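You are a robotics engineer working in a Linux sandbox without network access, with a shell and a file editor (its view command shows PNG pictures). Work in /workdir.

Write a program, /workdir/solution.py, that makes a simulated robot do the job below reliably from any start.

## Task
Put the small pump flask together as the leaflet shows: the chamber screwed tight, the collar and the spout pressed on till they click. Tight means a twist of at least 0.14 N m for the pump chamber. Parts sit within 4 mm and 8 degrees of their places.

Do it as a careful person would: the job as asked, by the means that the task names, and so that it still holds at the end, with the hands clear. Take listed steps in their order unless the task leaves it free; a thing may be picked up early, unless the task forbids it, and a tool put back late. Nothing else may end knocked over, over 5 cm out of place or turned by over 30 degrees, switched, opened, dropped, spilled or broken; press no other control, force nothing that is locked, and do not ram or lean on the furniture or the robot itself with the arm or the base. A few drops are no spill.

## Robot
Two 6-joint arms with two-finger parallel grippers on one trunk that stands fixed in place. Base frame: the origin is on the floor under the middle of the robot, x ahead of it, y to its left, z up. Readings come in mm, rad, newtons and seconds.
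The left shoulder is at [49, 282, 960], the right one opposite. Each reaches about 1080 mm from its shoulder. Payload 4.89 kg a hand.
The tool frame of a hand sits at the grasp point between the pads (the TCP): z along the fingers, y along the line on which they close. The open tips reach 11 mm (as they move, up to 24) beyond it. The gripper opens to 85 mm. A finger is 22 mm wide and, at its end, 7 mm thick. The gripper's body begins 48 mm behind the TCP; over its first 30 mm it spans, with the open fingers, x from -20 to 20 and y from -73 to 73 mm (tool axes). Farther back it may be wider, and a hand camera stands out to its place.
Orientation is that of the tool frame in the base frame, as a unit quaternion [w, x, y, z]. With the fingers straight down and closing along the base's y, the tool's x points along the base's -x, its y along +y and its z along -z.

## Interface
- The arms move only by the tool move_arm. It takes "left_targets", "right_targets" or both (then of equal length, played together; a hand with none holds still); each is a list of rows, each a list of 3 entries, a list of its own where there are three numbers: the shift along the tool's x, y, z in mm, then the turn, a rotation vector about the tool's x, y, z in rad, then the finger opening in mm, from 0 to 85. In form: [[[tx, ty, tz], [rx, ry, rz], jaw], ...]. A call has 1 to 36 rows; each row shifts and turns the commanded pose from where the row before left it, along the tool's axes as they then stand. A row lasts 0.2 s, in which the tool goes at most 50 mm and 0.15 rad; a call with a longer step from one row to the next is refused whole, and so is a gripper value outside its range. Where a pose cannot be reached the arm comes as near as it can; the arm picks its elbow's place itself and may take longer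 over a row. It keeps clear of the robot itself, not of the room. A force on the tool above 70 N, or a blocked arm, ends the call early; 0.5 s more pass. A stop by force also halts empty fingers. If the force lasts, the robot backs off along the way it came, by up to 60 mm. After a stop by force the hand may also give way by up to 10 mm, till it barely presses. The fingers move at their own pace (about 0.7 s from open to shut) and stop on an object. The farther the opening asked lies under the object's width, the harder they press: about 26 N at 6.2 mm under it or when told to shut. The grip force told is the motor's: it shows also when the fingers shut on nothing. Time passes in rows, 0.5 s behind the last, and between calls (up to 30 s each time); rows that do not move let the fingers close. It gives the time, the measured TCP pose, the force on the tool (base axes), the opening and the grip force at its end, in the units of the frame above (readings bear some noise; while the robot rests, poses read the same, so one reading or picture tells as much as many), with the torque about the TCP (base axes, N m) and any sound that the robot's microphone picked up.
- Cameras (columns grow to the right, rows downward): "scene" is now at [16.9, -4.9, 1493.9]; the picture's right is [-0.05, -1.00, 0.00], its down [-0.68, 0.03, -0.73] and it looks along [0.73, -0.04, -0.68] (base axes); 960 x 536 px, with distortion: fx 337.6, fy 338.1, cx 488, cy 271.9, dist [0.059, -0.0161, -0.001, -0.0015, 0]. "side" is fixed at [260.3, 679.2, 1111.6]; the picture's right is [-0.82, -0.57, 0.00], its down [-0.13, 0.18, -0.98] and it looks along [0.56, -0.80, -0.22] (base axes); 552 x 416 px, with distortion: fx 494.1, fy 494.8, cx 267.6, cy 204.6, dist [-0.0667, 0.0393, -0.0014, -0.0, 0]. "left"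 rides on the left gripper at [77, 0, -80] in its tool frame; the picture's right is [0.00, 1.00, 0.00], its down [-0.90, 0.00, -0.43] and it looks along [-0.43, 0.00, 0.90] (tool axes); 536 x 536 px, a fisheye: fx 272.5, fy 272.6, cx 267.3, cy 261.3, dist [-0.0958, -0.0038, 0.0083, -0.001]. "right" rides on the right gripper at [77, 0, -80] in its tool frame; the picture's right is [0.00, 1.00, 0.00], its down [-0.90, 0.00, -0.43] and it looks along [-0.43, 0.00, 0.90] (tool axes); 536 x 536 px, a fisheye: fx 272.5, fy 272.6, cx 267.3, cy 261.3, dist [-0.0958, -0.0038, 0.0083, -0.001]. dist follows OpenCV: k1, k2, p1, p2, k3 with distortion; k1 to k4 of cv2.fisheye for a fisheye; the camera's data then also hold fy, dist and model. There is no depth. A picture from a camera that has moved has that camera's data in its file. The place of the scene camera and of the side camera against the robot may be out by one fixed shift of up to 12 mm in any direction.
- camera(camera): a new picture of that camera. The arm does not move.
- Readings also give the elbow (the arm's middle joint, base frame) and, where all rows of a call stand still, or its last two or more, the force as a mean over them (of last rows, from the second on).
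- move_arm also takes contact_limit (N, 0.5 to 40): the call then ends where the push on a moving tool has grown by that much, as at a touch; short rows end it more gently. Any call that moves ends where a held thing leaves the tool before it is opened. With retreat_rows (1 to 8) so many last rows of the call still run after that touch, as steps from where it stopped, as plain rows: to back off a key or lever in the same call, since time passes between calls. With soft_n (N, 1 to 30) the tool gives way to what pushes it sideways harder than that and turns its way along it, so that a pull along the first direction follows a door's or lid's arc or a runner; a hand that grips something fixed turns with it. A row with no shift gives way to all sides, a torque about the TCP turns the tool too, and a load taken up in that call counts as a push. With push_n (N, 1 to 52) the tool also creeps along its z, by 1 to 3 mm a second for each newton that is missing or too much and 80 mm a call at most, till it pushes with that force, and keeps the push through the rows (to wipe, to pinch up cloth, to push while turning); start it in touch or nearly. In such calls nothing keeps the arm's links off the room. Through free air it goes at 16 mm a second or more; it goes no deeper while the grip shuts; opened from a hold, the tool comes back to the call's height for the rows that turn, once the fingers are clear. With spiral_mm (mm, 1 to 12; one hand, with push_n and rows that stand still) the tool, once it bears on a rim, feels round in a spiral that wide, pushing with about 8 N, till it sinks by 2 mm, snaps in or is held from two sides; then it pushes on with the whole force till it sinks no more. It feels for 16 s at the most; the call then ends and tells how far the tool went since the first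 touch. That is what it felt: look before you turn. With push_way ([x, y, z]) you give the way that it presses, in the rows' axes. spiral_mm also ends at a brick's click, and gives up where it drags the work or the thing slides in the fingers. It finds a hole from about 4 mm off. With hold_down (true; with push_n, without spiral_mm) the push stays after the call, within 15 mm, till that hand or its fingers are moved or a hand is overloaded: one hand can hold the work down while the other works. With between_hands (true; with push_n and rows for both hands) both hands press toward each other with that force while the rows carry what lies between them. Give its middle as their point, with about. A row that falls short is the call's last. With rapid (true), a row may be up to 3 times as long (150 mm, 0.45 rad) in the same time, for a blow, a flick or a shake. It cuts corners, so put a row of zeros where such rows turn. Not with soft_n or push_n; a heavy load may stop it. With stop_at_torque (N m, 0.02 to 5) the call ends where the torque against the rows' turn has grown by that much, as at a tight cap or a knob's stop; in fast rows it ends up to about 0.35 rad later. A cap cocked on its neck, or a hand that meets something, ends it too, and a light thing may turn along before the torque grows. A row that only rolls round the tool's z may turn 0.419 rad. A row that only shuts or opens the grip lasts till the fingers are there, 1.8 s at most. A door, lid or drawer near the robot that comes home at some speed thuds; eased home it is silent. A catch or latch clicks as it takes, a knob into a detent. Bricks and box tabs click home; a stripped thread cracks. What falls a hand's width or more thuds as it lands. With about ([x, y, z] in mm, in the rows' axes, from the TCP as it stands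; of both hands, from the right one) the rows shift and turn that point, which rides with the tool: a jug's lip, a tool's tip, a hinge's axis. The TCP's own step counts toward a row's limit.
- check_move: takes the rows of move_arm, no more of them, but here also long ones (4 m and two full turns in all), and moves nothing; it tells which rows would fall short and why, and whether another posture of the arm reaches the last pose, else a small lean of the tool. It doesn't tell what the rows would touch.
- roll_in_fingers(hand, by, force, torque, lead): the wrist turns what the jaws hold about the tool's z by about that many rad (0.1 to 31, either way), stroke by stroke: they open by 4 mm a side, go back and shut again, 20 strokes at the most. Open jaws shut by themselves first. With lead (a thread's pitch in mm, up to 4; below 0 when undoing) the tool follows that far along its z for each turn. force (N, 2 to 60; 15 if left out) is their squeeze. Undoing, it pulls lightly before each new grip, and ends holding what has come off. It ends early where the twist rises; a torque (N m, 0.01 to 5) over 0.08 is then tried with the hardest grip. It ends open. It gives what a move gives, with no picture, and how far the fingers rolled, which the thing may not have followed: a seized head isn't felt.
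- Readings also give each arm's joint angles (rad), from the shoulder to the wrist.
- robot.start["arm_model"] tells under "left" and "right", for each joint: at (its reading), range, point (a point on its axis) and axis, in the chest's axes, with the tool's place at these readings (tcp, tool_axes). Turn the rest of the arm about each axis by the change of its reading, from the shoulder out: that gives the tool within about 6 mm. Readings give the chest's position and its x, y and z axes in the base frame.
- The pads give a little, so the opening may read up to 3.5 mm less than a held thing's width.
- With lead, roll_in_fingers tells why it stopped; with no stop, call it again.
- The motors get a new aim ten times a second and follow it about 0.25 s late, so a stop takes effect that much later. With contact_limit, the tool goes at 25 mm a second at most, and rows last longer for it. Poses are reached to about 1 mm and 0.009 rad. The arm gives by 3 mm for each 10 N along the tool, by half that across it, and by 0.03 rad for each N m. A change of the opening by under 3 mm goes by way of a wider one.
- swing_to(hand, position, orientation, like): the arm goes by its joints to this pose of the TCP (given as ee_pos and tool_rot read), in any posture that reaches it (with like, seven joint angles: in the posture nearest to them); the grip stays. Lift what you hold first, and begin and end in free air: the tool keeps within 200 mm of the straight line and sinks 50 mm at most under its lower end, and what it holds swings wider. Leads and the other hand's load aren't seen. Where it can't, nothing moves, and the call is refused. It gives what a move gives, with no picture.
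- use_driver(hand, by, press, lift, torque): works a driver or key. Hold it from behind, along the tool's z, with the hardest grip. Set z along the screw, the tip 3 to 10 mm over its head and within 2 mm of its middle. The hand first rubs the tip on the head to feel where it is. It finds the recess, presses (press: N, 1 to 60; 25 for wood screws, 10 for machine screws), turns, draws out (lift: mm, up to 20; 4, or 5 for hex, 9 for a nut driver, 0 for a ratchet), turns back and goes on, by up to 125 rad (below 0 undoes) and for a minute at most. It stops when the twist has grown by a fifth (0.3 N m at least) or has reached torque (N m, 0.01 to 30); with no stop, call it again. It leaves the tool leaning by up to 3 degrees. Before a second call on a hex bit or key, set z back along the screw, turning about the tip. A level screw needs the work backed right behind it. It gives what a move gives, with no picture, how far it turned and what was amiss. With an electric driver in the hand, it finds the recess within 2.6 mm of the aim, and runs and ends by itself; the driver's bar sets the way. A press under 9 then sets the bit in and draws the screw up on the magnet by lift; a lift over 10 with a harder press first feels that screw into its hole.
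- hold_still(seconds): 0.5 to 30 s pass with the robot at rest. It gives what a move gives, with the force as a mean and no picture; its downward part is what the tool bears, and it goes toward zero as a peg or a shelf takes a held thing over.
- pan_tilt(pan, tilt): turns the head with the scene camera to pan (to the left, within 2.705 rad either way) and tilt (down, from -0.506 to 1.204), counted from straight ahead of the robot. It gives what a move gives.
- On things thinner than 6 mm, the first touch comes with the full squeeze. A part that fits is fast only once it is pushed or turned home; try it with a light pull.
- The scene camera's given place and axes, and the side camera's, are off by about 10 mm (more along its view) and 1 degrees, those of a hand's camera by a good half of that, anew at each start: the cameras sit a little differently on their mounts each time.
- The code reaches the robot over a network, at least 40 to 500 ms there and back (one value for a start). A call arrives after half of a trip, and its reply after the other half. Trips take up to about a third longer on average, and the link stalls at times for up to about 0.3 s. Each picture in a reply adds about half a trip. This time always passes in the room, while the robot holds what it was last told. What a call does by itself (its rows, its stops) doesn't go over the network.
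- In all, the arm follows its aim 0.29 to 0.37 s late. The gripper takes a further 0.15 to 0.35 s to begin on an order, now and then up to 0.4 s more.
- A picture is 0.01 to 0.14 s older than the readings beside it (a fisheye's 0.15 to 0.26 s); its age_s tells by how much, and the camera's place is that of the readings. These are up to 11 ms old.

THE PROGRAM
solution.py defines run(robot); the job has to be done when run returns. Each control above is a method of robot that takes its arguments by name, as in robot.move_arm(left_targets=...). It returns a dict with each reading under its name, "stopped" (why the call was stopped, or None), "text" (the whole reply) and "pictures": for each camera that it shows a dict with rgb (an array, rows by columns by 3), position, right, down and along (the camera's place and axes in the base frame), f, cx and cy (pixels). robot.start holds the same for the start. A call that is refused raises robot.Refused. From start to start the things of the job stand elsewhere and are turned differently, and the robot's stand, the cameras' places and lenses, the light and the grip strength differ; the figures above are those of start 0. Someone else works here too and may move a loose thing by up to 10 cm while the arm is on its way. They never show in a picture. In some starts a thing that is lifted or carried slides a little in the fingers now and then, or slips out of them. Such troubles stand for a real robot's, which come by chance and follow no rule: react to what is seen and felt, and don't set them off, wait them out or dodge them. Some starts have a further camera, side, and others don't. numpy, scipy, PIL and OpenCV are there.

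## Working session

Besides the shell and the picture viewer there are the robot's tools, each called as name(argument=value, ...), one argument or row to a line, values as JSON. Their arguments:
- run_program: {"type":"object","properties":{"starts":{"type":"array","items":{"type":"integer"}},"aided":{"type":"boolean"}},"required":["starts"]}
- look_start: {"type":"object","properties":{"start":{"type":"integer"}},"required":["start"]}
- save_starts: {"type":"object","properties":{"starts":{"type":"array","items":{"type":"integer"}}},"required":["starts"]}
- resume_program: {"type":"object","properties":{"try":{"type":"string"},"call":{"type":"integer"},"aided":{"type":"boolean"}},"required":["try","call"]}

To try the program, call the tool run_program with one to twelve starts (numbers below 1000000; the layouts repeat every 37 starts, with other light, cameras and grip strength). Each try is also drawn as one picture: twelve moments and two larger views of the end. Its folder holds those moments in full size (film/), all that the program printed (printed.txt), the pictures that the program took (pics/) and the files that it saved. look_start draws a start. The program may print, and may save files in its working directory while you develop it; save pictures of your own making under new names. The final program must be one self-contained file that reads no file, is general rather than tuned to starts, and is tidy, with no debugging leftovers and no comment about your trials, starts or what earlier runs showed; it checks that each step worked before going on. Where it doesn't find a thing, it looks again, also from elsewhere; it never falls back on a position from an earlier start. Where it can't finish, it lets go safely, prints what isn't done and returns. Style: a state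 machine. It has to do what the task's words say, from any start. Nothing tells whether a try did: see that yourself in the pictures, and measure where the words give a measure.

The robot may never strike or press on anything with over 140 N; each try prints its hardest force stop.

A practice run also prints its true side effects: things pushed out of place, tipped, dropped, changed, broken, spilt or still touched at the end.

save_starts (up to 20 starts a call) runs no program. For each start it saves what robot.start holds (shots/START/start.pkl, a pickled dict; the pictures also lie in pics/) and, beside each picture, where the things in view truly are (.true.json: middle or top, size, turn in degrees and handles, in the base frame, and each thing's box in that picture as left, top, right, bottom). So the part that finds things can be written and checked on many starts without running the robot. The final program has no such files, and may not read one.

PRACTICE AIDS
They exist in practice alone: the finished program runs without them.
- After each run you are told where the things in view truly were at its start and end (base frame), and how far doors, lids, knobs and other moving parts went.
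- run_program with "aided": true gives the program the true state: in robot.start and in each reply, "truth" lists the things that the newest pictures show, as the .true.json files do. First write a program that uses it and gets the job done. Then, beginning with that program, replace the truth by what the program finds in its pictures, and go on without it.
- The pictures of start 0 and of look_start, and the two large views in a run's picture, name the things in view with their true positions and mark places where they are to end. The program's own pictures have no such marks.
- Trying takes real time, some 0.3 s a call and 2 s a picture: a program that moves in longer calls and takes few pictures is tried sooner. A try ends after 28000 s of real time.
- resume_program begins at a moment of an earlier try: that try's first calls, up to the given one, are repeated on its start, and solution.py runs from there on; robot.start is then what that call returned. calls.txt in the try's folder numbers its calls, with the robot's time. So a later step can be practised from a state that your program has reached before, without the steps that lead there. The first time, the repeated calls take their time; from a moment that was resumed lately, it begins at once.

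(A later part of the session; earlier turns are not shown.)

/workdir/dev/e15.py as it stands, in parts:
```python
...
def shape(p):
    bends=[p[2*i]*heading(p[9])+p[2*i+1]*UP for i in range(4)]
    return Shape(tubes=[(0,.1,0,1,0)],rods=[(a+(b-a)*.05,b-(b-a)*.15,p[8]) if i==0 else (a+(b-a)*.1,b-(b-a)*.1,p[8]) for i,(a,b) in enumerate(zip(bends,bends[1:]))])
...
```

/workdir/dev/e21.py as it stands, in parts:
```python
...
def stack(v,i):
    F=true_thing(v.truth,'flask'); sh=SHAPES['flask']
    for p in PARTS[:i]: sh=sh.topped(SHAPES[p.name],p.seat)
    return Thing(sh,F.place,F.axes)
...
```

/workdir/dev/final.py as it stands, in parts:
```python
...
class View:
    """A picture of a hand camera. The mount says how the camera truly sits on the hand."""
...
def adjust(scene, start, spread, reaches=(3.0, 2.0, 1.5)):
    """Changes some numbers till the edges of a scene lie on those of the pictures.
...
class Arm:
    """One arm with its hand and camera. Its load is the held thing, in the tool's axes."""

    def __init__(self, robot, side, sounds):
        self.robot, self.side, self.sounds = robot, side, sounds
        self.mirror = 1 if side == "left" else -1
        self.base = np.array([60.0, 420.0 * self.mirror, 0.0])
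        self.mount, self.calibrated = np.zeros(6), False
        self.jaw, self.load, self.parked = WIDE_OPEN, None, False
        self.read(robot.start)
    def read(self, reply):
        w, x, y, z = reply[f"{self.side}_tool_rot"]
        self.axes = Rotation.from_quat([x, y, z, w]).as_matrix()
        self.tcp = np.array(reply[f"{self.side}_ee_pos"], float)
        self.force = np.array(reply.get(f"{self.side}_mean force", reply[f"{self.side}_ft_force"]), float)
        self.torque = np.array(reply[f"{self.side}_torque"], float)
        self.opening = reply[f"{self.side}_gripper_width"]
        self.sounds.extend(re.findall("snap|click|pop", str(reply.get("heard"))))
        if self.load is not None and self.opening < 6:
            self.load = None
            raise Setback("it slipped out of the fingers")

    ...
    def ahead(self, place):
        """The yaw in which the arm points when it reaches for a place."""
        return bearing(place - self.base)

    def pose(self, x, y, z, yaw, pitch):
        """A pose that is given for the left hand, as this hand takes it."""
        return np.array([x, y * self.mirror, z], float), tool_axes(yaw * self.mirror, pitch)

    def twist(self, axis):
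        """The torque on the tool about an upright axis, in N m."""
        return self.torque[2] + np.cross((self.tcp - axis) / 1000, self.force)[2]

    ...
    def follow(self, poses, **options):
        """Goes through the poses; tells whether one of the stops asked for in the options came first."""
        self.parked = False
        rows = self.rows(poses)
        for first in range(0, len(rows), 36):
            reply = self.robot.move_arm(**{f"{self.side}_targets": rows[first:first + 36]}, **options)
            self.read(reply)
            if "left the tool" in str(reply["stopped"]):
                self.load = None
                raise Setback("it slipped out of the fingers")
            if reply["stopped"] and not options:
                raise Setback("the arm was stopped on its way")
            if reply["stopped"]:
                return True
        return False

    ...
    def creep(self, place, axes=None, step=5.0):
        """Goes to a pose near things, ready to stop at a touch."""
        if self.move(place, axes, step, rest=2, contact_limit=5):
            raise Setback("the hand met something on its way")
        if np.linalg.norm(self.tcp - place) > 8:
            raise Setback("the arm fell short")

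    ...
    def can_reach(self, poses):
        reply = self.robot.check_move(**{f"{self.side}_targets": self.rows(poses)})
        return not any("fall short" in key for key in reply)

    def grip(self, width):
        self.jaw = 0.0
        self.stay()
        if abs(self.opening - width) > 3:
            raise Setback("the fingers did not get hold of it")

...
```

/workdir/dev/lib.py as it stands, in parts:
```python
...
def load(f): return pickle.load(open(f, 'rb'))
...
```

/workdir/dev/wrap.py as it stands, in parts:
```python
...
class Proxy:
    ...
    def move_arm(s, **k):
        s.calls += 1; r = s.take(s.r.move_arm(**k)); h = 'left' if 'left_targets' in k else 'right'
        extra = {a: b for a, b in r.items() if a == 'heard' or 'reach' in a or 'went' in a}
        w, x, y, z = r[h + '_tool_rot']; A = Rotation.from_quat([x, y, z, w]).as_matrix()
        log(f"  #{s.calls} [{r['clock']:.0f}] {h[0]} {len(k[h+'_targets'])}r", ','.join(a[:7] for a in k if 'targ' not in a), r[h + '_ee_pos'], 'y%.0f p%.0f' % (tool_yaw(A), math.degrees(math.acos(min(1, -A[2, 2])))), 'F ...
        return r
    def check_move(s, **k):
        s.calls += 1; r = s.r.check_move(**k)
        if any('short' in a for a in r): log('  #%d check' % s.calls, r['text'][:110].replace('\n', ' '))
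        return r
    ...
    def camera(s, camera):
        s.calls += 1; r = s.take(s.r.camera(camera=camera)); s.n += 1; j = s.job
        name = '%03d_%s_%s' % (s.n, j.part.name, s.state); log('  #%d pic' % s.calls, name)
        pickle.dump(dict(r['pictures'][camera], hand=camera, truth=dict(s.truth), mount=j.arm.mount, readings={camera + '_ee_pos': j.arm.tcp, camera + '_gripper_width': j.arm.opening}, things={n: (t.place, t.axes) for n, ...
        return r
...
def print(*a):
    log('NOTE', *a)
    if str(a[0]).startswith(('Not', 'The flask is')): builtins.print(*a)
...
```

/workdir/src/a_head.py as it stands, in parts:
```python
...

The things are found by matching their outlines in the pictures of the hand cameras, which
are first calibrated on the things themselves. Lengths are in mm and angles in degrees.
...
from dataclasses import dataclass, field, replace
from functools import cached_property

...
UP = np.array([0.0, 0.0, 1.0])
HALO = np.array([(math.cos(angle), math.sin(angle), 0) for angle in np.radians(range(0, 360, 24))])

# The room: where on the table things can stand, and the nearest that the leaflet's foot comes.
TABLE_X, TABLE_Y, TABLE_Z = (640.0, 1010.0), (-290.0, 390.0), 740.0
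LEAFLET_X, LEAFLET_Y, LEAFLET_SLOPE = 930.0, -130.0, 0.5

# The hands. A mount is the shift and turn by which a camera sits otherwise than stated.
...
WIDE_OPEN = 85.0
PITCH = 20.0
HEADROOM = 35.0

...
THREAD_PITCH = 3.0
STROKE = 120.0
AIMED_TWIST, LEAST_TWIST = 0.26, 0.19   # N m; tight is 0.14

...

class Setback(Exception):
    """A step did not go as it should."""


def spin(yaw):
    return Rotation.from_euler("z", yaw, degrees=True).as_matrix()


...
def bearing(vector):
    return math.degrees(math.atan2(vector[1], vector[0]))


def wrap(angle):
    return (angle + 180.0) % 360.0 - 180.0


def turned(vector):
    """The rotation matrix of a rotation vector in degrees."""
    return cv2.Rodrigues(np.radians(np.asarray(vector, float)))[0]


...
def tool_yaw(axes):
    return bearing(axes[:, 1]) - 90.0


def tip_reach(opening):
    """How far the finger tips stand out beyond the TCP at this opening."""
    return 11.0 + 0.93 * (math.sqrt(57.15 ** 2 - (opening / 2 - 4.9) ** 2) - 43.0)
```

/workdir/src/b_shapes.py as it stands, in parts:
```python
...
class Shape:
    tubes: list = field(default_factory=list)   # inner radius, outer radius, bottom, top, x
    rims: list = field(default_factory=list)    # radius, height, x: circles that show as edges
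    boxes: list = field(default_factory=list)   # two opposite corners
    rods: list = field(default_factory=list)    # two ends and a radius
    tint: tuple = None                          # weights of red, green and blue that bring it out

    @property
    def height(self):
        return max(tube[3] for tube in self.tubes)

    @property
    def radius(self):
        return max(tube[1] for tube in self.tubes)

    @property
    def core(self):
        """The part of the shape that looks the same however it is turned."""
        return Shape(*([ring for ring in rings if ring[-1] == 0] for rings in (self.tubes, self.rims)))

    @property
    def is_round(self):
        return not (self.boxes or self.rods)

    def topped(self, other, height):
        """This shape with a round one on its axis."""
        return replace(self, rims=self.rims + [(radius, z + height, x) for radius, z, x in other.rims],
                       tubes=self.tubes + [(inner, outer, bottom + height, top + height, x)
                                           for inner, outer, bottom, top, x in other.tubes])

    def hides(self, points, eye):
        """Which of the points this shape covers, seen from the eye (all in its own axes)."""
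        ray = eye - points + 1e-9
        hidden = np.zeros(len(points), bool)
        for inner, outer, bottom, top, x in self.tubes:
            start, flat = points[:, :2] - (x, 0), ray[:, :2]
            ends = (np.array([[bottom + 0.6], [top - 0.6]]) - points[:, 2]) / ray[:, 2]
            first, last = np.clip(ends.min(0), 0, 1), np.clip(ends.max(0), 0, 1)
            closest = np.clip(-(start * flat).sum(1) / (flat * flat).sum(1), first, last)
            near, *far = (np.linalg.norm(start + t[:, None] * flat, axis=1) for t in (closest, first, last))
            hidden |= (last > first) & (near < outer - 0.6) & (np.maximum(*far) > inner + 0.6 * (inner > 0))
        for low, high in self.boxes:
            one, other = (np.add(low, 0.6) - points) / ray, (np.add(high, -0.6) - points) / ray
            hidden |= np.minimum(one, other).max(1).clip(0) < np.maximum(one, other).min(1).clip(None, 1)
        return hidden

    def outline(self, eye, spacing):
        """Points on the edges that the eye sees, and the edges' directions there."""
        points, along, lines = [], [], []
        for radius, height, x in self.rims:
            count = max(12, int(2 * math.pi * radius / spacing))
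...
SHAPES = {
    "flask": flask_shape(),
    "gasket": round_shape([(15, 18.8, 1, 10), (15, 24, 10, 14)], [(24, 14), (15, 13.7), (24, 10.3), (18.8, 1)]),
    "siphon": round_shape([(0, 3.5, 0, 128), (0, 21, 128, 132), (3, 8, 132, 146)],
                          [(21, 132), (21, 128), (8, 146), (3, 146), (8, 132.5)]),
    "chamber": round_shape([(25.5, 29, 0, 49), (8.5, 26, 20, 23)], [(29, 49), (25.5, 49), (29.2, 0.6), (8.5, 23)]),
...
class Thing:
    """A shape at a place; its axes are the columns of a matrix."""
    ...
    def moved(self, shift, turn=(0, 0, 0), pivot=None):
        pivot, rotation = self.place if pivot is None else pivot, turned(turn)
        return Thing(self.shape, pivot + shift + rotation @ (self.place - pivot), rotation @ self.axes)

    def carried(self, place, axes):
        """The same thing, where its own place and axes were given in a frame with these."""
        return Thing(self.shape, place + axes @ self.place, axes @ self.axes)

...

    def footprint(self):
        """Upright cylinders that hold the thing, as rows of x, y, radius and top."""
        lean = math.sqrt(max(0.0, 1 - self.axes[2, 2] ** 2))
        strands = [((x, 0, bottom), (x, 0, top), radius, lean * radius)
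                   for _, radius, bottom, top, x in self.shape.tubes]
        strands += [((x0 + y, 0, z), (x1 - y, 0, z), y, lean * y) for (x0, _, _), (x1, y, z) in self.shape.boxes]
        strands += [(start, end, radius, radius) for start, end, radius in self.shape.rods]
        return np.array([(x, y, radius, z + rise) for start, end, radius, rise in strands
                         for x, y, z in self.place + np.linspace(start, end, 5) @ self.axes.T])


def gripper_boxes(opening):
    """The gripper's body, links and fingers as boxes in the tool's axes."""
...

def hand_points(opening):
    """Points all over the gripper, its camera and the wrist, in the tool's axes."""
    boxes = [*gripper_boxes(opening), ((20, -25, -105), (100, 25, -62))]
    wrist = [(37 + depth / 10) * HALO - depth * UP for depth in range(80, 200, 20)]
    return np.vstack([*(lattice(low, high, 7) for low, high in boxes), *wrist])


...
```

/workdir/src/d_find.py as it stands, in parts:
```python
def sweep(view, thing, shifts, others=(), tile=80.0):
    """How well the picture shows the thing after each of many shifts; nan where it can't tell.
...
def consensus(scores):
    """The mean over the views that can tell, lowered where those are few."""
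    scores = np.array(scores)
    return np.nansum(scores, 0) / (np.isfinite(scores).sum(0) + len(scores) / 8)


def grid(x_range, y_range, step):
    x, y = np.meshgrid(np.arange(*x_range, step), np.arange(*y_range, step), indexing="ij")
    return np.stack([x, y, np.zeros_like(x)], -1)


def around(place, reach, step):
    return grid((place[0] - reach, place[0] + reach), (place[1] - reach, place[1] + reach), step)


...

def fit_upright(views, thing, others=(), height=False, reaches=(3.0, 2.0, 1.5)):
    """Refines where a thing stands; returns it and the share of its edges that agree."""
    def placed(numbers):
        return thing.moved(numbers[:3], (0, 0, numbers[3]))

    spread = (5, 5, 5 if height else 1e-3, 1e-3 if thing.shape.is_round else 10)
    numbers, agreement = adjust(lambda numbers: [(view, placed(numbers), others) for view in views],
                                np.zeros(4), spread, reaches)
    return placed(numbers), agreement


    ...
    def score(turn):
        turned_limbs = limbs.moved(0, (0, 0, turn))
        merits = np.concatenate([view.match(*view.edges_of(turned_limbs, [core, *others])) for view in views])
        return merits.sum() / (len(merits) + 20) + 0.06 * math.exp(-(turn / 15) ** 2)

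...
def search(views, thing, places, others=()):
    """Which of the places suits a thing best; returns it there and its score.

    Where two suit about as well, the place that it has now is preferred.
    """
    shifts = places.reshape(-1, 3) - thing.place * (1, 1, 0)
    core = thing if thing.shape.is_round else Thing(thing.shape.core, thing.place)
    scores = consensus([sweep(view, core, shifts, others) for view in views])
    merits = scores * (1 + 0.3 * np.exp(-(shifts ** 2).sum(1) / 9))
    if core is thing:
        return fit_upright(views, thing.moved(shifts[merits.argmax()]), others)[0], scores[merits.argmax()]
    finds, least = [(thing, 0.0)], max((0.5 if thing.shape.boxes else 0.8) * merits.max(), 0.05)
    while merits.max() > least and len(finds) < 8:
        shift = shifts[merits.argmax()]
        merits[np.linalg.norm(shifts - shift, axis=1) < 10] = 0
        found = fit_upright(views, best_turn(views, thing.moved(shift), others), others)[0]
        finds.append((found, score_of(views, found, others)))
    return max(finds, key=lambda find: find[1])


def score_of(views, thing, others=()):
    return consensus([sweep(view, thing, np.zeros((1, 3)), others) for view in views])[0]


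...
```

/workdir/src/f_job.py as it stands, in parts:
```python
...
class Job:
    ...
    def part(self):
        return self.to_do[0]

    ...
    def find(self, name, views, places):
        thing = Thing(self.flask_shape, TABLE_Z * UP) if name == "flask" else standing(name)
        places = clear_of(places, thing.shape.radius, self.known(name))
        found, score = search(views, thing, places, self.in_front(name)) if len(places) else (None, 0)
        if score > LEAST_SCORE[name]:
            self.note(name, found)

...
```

View /workdir/v/table.png

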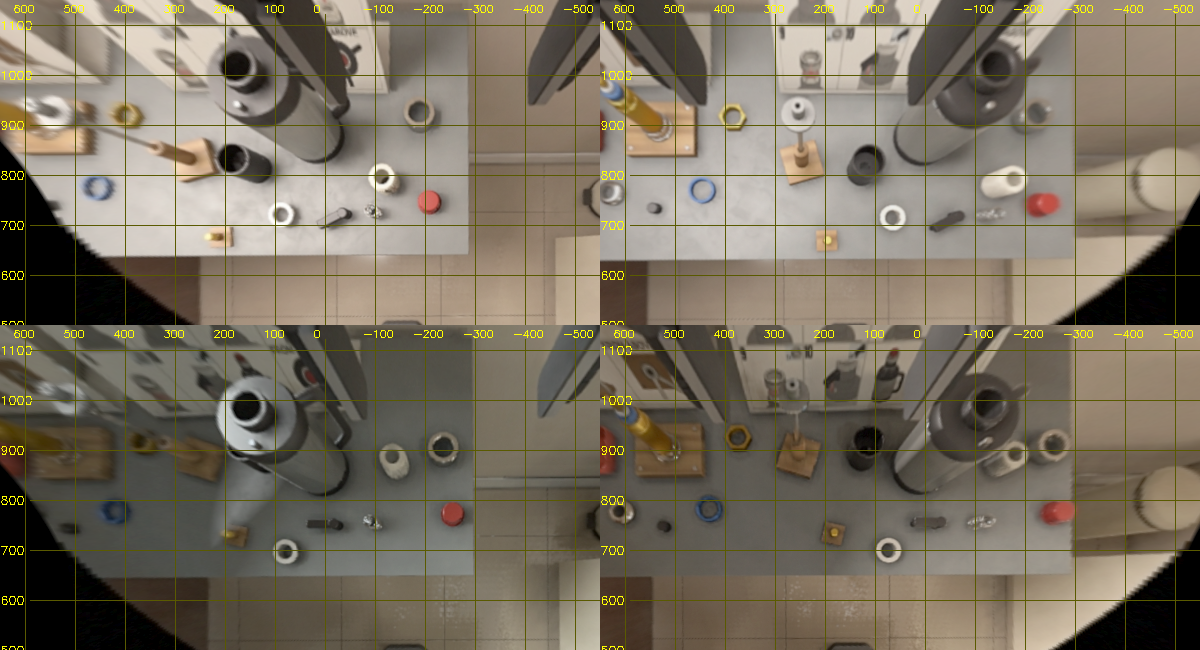

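```bash
cd /workdir && cp -r src src_v17 && python - <<'P'
import re
def sub(f,a,b,n=1):
    s=open(f).read(); assert s.count(a)>=1,(f,a); open(f,'w').write(s.replace(a,b) if n==0 else s.replace(a,b,n))
f='src/a_head.py'
sub(f,"from functools import cached_property","from functools import cached_property, lru_cache")
sub(f,'''# The room: where on the table things can stand, and the nearest that the leaflet's foot comes.
TABLE_X, TABLE_Y, TABLE_Z = (640.0, 1010.0), (-290.0, 390.0), 740.0
LEAFLET_X, LEAFLET_Y, LEAFLET_SLOPE = 930.0, -130.0, 0.5
''','''# The room: this job's end of the table, and the leaflet that leans back behind it.
TABLE_X, TABLE_Y, TABLE_Z = (640.0, 1010.0), (-290.0, 358.0), 740.0
LEAFLET_X, LEAFLET_Y, LEAFLET_SLOPE = 945.0, -130.0, 0.5
''')
sub(f,"PITCH = 20.0\n","PAD_WIDTH = 22.0\n")
sub(f,"STROKE = 120.0\n","MOST_TURNING = 1500\n")
sub(f,'''

class Setback(Exception):
    """A step did not go as it should."""
''','''
# For shifting a part or picking it up after a fall: the point to pinch, the line between the
# fingers, and the turns from upright in which it can come to lie.
ON_SIDE, ON_HEAD = (0, 90, 0), (0, 180, 0)
HANDLING = {"gasket": ((0, 0, -4), (0, 38, 0), [ON_HEAD]),
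            "siphon": ((0, 0, 145), (0, 16, 0), [(0, 82, 0)]),
            "chamber": ((0, 0, 37), (0, 58, 0), [ON_SIDE, ON_HEAD]),
            "valve": ((0, 0, 13.5), (0, 14, 0), [ON_SIDE, ON_HEAD]),
            "spring": ((0, 0, 31), (0, 24, 0), [ON_SIDE]),
            "bellows": ((0, 0, 36), (0, 49, 0), [ON_SIDE]),
            "plunger": ((0, 0, 20), (0, 44, 0), [(0, 104, 0), ON_HEAD]),
            "collar": ((0, 0, 16), (0, 58, 0), [ON_SIDE, ON_HEAD]),
            "spout": ((20, 0, 15), (61, 0, 0), [(90, 0, 0), (-90, 0, 0), (180, 0, 0)])}


class Setback(Exception):
    """A step did not go as it should."""


class Slip(Setback):
    """The part has left the fingers."""
''')
sub(f,'''def tip_reach(opening):''','''def swung(place, axes, axis, angle):
    """A pose after a turn about the upright line through the axis point."""
    return axis + spin(angle) @ (place - axis), spin(angle) @ axes


def tip_reach(opening):''')

f='src/b_shapes.py'
sub(f,'''    def footprint(self):''','''    @property
    def is_upright(self):
        return self.axes[2, 2] > 0.95

    @property
    def spins(self):
        """Whether it looks the same however it is turned on the table."""
        return self.shape.is_round and abs(self.axes[2, 2]) > 0.95

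    @property
    def heart(self):
        """The middle of its widest part."""
        _, _, bottom, top, _ = max(self.shape.tubes, key=lambda tube: tube[1])
        return self.place + (bottom + top) / 2 * self.axes[:, 2]

    def lying(self, spot):
        """The same thing, moved to rest on the table with its heart over a spot."""
        lean = math.hypot(*self.axes[2, :2])
        ends = [(radius, z, x) for _, radius, *heights, x in self.shape.tubes for z in heights] + self.shape.rims
        lowest = 0.0 if self.is_upright else min(self.axes[2] @ (x, 0, z) - lean * radius for radius, z, x in ends)
        return self.moved((*(spot - self.heart)[:2], TABLE_Z - lowest - self.place[2]))

    def differs(self, other):
        turn = Rotation.from_matrix(self.axes @ other.axes.T).magnitude()
        return np.linalg.norm(self.heart - other.heart) > 5 or turn > math.radians(10)

    def seen_from(self, place, axes):
        """The same thing in the frame of a tool that has this pose."""
        return self.carried(-place @ axes, axes.T)

    def tool_for(self, goal):
        """For a thing in a tool's frame: the tool's pose that brings it to the goal."""
        axes = goal.axes @ self.axes.T
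        return goal.place - axes @ self.place, axes

    def footprint(self):''')
s=open(f).read()
s=s[:s.index('\n\n\n\ndef hand_points')]+'''

@lru_cache
def hand_points(opening):
    """Points all over the gripper, its camera and the wrist, in the tool's axes."""
    knuckle = 63.5 + 10 * opening / WIDE_OPEN
    boxes = [*gripper_boxes(opening), ((-14, -knuckle, -98), (14, knuckle, -46)), ((20, -25, -105), (100, 25, -62))]
    wrist = [(37 + depth / 10) * HALO - depth * UP for depth in range(80, 340, 20)]
    return np.vstack([*(lattice(low, high, 5) for low, high in boxes), *wrist])


def lattice(low, high, count):
    return np.stack(np.meshgrid(*np.linspace(low, high, count).T), -1).reshape(-1, 3)


def gaps(points, thing):
    """How far each point stays from a thing when it comes straight down to where it is."""
    x, y, radius, top = thing.footprint().T
    return np.maximum(np.hypot(points[:, :1] - x, points[:, 1:2] - y) - radius, points[:, 2:] - top).min(1)


def crowding(points, things):
    """A cost that grows as the points come within 15 mm of the things or, less so, of the leaflet."""
    behind = points[points[:, 1] > LEAFLET_Y]
    leaflet = np.min(LEAFLET_X + LEAFLET_SLOPE * (behind[:, 2] - TABLE_Z) - behind[:, 0], initial=99)
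    return 3 * max(15 - leaflet, 0) + sum(max(15 - gaps(points, thing).min(), 0) ** 2 for thing in things)
'''
open(f,'w').write(s)

f='src/d_find.py'
sub(f,'''def fit_upright(views, thing, others=(), height=False, reaches=(3.0, 2.0, 1.5)):
    """Refines where a thing stands; returns it and the share of its edges that agree."""
    def placed(numbers):
        return thing.moved(numbers[:3], (0, 0, numbers[3]))

    spread = (5, 5, 5 if height else 1e-3, 1e-3 if thing.shape.is_round else 10)
    numbers, agreement = adjust(lambda numbers: [(view, placed(numbers), others) for view in views],
                                np.zeros(4), spread, reaches)
    return placed(numbers), agreement
''','''def fallen(name):
    """A part in each of the ways in which it can lie on the table."""
    return [Thing(SHAPES[name], UP, turned(turn)).lying(UP) for turn in HANDLING[name][2]]


def refined(views, thing, others=()):
    """A thing after the small shift and turn on the level that suit its edges best."""
    def placed(numbers):
        return thing.moved((*numbers[:2], 0), (0, 0, numbers[2]), thing.heart)

    return placed(adjust(lambda numbers: [(view, placed(numbers), others) for view in views],
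                         np.zeros(3), (5, 5, 1e-3 if thing.spins else 10))[0])
''')
s=open(f).read()
s=re.sub(r'fit_upright\((.*)\)\[0\]',r'refined(\1)',s)
open(f,'w').write(s)
sub(f,'''    shifts = places.reshape(-1, 3) - thing.place * (1, 1, 0)
    core =''','''    shifts = places.reshape(-1, 3) - thing.heart * (1, 1, 0)
    if not (thing.is_upright or thing.spins):
        return search_lying(views, thing, shifts, others)
    core =''')
sub(f,'''def score_of(views''','''def search_lying(views, thing, shifts, others):
    """The best of the shifts and of all turns for a thing that lies on its side, and its score."""
    def ranked(thing, shifts, turns):
        poses = [thing.moved(0, (0, 0, turn), thing.heart) for turn in turns]
        scores = [consensus([sweep(view, pose, shifts, others) for view in views]) for pose in poses]
        order = np.argsort([-score.max() for score in scores])
        return [poses[number].moved(shifts[scores[number].argmax()]) for number in order]

    finds = [refined(views, ranked(rough, around((0, 0), 4.5, 1.5), range(-12, 13, 3))[0], others)
             for rough in ranked(thing, shifts, range(0, 360, 20))[:4]]
    return max(((found, score_of(views, found, others)) for found in finds), key=lambda find: find[1])


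def score_of(views''')
P
grep -n "refined\|fit_upright" src/*.py
cat > src/e_arm.py <<'P'

# --------------------------------------------------------------------------------------
# Moving

class Arm:
    """One arm with its hand and camera. Its load is the held thing, in the tool's axes."""

    def __init__(self, robot, side, sounds):
        self.robot, self.side, self.sounds = robot, side, sounds
        self.mirror = 1 if side == "left" else -1
        self.base = np.array([60.0, 420.0 * self.mirror, 0.0])
        self.mount, self.calibrated = np.zeros(6), False
        self.jaw, self.load, self.parked = WIDE_OPEN, None, False
        self.read(robot.start)

    def read(self, reply):
        w, x, y, z = reply[f"{self.side}_tool_rot"]
        self.axes = Rotation.from_quat([x, y, z, w]).as_matrix()
        self.tcp = np.array(reply[f"{self.side}_ee_pos"], float)
        self.force = np.array(reply.get(f"{self.side}_mean force", reply[f"{self.side}_ft_force"]), float)
        self.torque = np.array(reply[f"{self.side}_torque"], float)
        self.opening = reply[f"{self.side}_gripper_width"]
        self.sounds.extend(re.findall("snap|click|pop", str(reply.get("heard"))))
        if self.load and (self.opening < 6 or "left the tool" in str(reply.get("stopped"))):
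            self.load = None
            raise Slip("it slipped out of the fingers")

    @property
    def held(self):
        return self.load.carried(self.tcp, self.axes)

    def hold(self, thing):
        self.load = thing.seen_from(self.tcp, self.axes)

    def ahead(self, place):
        """The yaw in which the arm points when it reaches for a place."""
        return bearing(place - self.base)

    def pose(self, x, y, z, yaw, pitch):
        """A pose that is given for the left hand, as this hand takes it."""
        return np.array([x, y * self.mirror, z], float), tool_axes(yaw * self.mirror, pitch)

    def twist(self, axis):
        """The torque on the tool about an upright axis, in N m."""
        return self.torque[2] + np.cross((self.tcp - axis) / 1000, self.force)[2]

    def look(self):
        picture = self.robot.camera(camera=self.side)["pictures"][self.side]
        return View(picture, self.tcp, self.opening, self.mount)

    def line(self, start, end, step, turn_step=8.0):
        """Poses on the straight way between two. The wrist never turns through the side where it has its stop."""
        middle = -25.0 * self.mirror
        yaws = np.array([middle + wrap(tool_yaw(axes) - middle) for _, axes in (start, end)])
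        first, shift = spin(-yaws[0]) @ start[1], end[0] - start[0]
        tipping = Rotation.from_matrix(spin(-yaws[1]) @ end[1] @ first.T).as_rotvec(degrees=True)
        count = math.ceil(max(np.linalg.norm(shift) / step, (np.ptp(yaws) + np.linalg.norm(tipping)) / turn_step, 1))
        return [(start[0] + share * shift, spin(np.interp(share, (0, 1), yaws)) @ turned(share * tipping) @ first)
                for share in np.arange(1, count + 1) / count]

    def rows(self, poses):
        return [[((place - start) @ before).tolist(), Rotation.from_matrix(before.T @ axes).as_rotvec().tolist(),
                 float(self.jaw)] for (start, before), (place, axes) in zip([(self.tcp, self.axes), *poses], poses)]

    def follow(self, poses, **options):
        """Goes through the poses; tells whether one of the stops asked for in the options came first."""
        self.parked = False
        rows = self.rows(poses)
        for first in range(0, len(rows), 36):
            reply = self.robot.move_arm(**{f"{self.side}_targets": rows[first:first + 36]}, **options)
            self.read(reply)
            if reply["stopped"] and not options:
                raise Setback("the arm was stopped on its way")
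            if reply["stopped"]:
                return True
        return False

    def move(self, place, axes=None, step=30.0, rest=0, **options):
        poses = self.line((self.tcp, self.axes), (place, self.axes if axes is None else axes), step)
        return self.follow(poses + poses[-1:] * rest, **options)

    def creep(self, place, axes=None, step=5.0):
        """Goes to a pose near things, ready to stop at a touch."""
        if self.move(place, axes, step, rest=2, contact_limit=5):
            raise Setback("the hand met something on its way")
        if np.linalg.norm(self.tcp - place) > 8:
            raise Setback("the arm fell short")

    def stay(self, **options):
        return self.move(self.tcp, rest=2, **options)

    def can_reach(self, poses):
        way = [pose for ends in zip([(self.tcp, self.axes), *poses], poses) for pose in self.line(*ends, 400, 60)]
        try:
            reply = self.robot.check_move(**{f"{self.side}_targets": self.rows(way)})
        except self.robot.Refused:
            return False
        return not any("fall short" in key for key in reply)

    def grip(self, width, tolerance=3):
        self.jaw = 0.0
        self.stay()
        if abs(self.opening - width) > tolerance:
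            raise Setback("the fingers did not get hold of it")

    def let_go(self, opening):
        self.load, self.jaw = None, min(opening, WIDE_OPEN)
        self.stay()


# --------------------------------------------------------------------------------------
# Choosing a grasp

@dataclass
class Grasp:
    """A way to take a part. With a goal, the part is only put down there to be taken anew."""
    arm: Arm
    load: Thing
    width: float
    cost: float
    goal: Thing = None
    sequel: "Grasp" = None


class Planner:
    """Lists the ways in which one arm can take a part from among other things."""
    DETOUR = 130.0

    def __init__(self, arm, part, others, failed):
        self.arm, self.part, self.others, self.failed = arm, part, others, failed

    def options(self, thing):
        return self.useful(thing) + ([] if thing.spins else self.shifting(thing))

    def useful(self, thing):
        return self.fitting(thing) if thing.is_upright else self.righting(thing)

    def cost(self, place, axes, width):
        points = place + hand_points(width + 14) @ axes.T
        if points[:, 2].min() < TABLE_Z + 1:
            return math.inf
        wrist = place - 250 * axes[:, 2]
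        strain = abs(wrap(tool_yaw(axes) - self.arm.ahead(place))) / 10 + math.dist(wrist[:2], self.arm.base[:2]) / 20
        again = sum(100 * math.exp(-np.sum((axes - other) ** 2) / 0.3 - np.sum((place - spot) ** 2) / 900)
                    for spot, other in self.failed)
        return crowding(points, self.others) + strain + again

    def grasp(self, thing, tip, axes, width, extra):
        place = tip - tip_reach(width) * axes[:, 2]
        return Grasp(self.arm, thing.seen_from(place, axes), width, self.cost(place, axes, width) + extra)

    def fitting(self, thing):
        """Grasps of an upright part that leave room to fit it. A greater pitch reaches farther."""
        pinch, yaws = thing.place + (self.part.bite + 4) * UP, self.arm.ahead(thing.place) + np.arange(-120, 121, 15)
        if not thing.spins:
            pinch, yaws = pinch + 4 * thing.axes[:, 0], [thing.yaw + 180]
        return [self.grasp(thing, pinch + 4 * axes[:, 2] + 0.13 * (pitch - 20) * UP, axes, self.part.width, pitch - 20)
                for pitch in (20, 30, 40) for axes in (tool_axes(yaw, pitch) for yaw in yaws)]

    def handling(self, thing, pitches):
        """Grasps that only have to hold the part, with the finger tips just clear of the table."""
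        pinch, span, _ = HANDLING[self.part.name]
        yaws = range(0, 360, 30) if thing.spins else bearing(thing.axes @ span) + np.array([-90, 90])
        for axes in (tool_axes(yaw, pitch) for yaw in yaws for pitch in pitches):
            tip = thing.place + thing.axes @ pinch + 6 * axes[:, 2]
            tip[2] = max(tip[2], TABLE_Z + 2.5 + PAD_WIDTH / 2 * abs(axes[2, 0]))
            yield self.grasp(thing, tip, axes, max(span), 0), axes

    def righting(self, thing):
        """Low grasps of a fallen part, from which a quarter turn of the hand brings it more upright."""
        grasps = []
        for grasp, axes in self.handling(thing, (-55, -62)):
            raised = thing.moved(0, -90 * axes[:, 1])
            if raised.is_upright and raised.shape.is_round:
                grasps.append(grasp)
            elif raised.axes[2, 2] > thing.axes[2, 2] + 0.5:
                grasps.append(self.with_goal(grasp, raised))
        return grasps

    def shifting(self, thing):
        """Grasps from above, to lay the part where and how it can be taken better."""
        spot = self.free_spot(thing)
        goals = [thing.moved(0, (0, 0, turn)).lying(spot) for turn in range(0, 360, 30)]
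        sequels = [min(self.useful(goal), key=lambda grasp: grasp.cost) for goal in goals]
        return [replace(grasp, goal=goal, sequel=sequel, cost=grasp.cost + self.DETOUR + sequel.cost
                        + self.cost_at(grasp, goal) - 70)
                for grasp, _ in self.handling(thing, (0, 20)) for goal, sequel in zip(goals, sequels)]

    def with_goal(self, grasp, raised):
        """The grasp, with a free place to put the part down at which the hand points ahead."""
        spot = self.free_spot(raised)
        turn = self.arm.ahead(spot) - tool_yaw(grasp.load.tool_for(raised)[1])
        return replace(grasp, goal=raised.moved(0, (0, 0, turn)).lying(spot))

    def cost_at(self, grasp, goal):
        place, axes = grasp.load.tool_for(goal)
        return self.cost(place + 5 * UP, axes, grasp.width) + crowding(goal.footprint()[:, (0, 1, 3)], self.others)

    def free_spot(self, thing):
        """A place well inside the table, near the thing and far from the others."""
        margin = 55 + thing.shape.height / 2
        spots = grid((TABLE_X[0] + margin, 860), (TABLE_Y[0] + margin, 280), 15).reshape(-1, 3)
        room = np.min([gaps(spots, other) - other.shape.height / 4 for other in self.others], 0)
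        way = np.linalg.norm((spots - thing.heart)[:, :2], axis=1) + np.linalg.norm(spots - self.arm.base, axis=1)
        return spots[np.argmax(room.clip(None, 90) - way / 12)]
P
python - <<'P'
import pickle,glob
st=pickle.load(open('/workdir/shots/0/start.pkl','rb'))
for s in ('left','right'): print(s,st['arm_model'][s]['range'],st['arm_model'][s]['at'],st['arm_model'][s]['point'],st['arm_model'][s]['tcp'])
P
```

```text
src/d_find.py:54:def refined(views, thing, others=()):
src/d_find.py:89:        return refined(views, thing.moved(shifts[merits.argmax()]), others), scores[merits.argmax()]
src/d_find.py:94:        found = refined(views, best_turn(views, thing.moved(shift), others), others)
src/d_find.py:107:    finds = [refined(views, ranked(rough, around((0, 0), 4.5, 1.5), range(-12, 13, 3))[0], others)
src/d_find.py:160:        tracks[name] = {view: refined([view], standing(name).moved(shifts[scores.argmax()]))
src/f_job.py:239:        arm.hold(fit_upright([view], thing, others)[0])
left [[-2.96706, 2.96706], [-1.65806, 1.95477], [0.0, 0.0], [0.03491, 2.86234], [-1.15192, 4.76475], [-2.96706, 2.96706], [-3.05433, 3.05433]] [0.07732, 0.26826, 0.0, 1.47899, 1.74742, 1.5708, 0.07697] [[60.0, 420.0, 0.0], [49.3, 282.4, 0.0], [49.3, 282.4, 0.0], [171.8, 404.3, 409.8], [556.5, 374.5, 341.0], [546.7, 247.9, 341.0], [646.4, 240.2, 241.0]] [646.4, 240.1, 98.9]
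right [[-2.96706, 2.96706], [-1.65806, 1.95477], [0.0, 0.0], [0.03491, 2.86234], [-1.15192, 4.76475], [-2.96706, 2.96706], [-3.05433, 3.05433]] [0.04573, 0.02635, 0.0, 1.71409, 1.74044, 1.5708, 0.04625] [[60.0, -420.0, 0.0], [53.7, -282.1, 0.0], [53.7, -282.1, 0.0], [70.9, -412.5, 424.9], [456.9, -394.8, 358.7], [451.0, -268.0, 358.7], [550.9, -263.4, 258.7]] [550.9, -263.4, 116.6]
```

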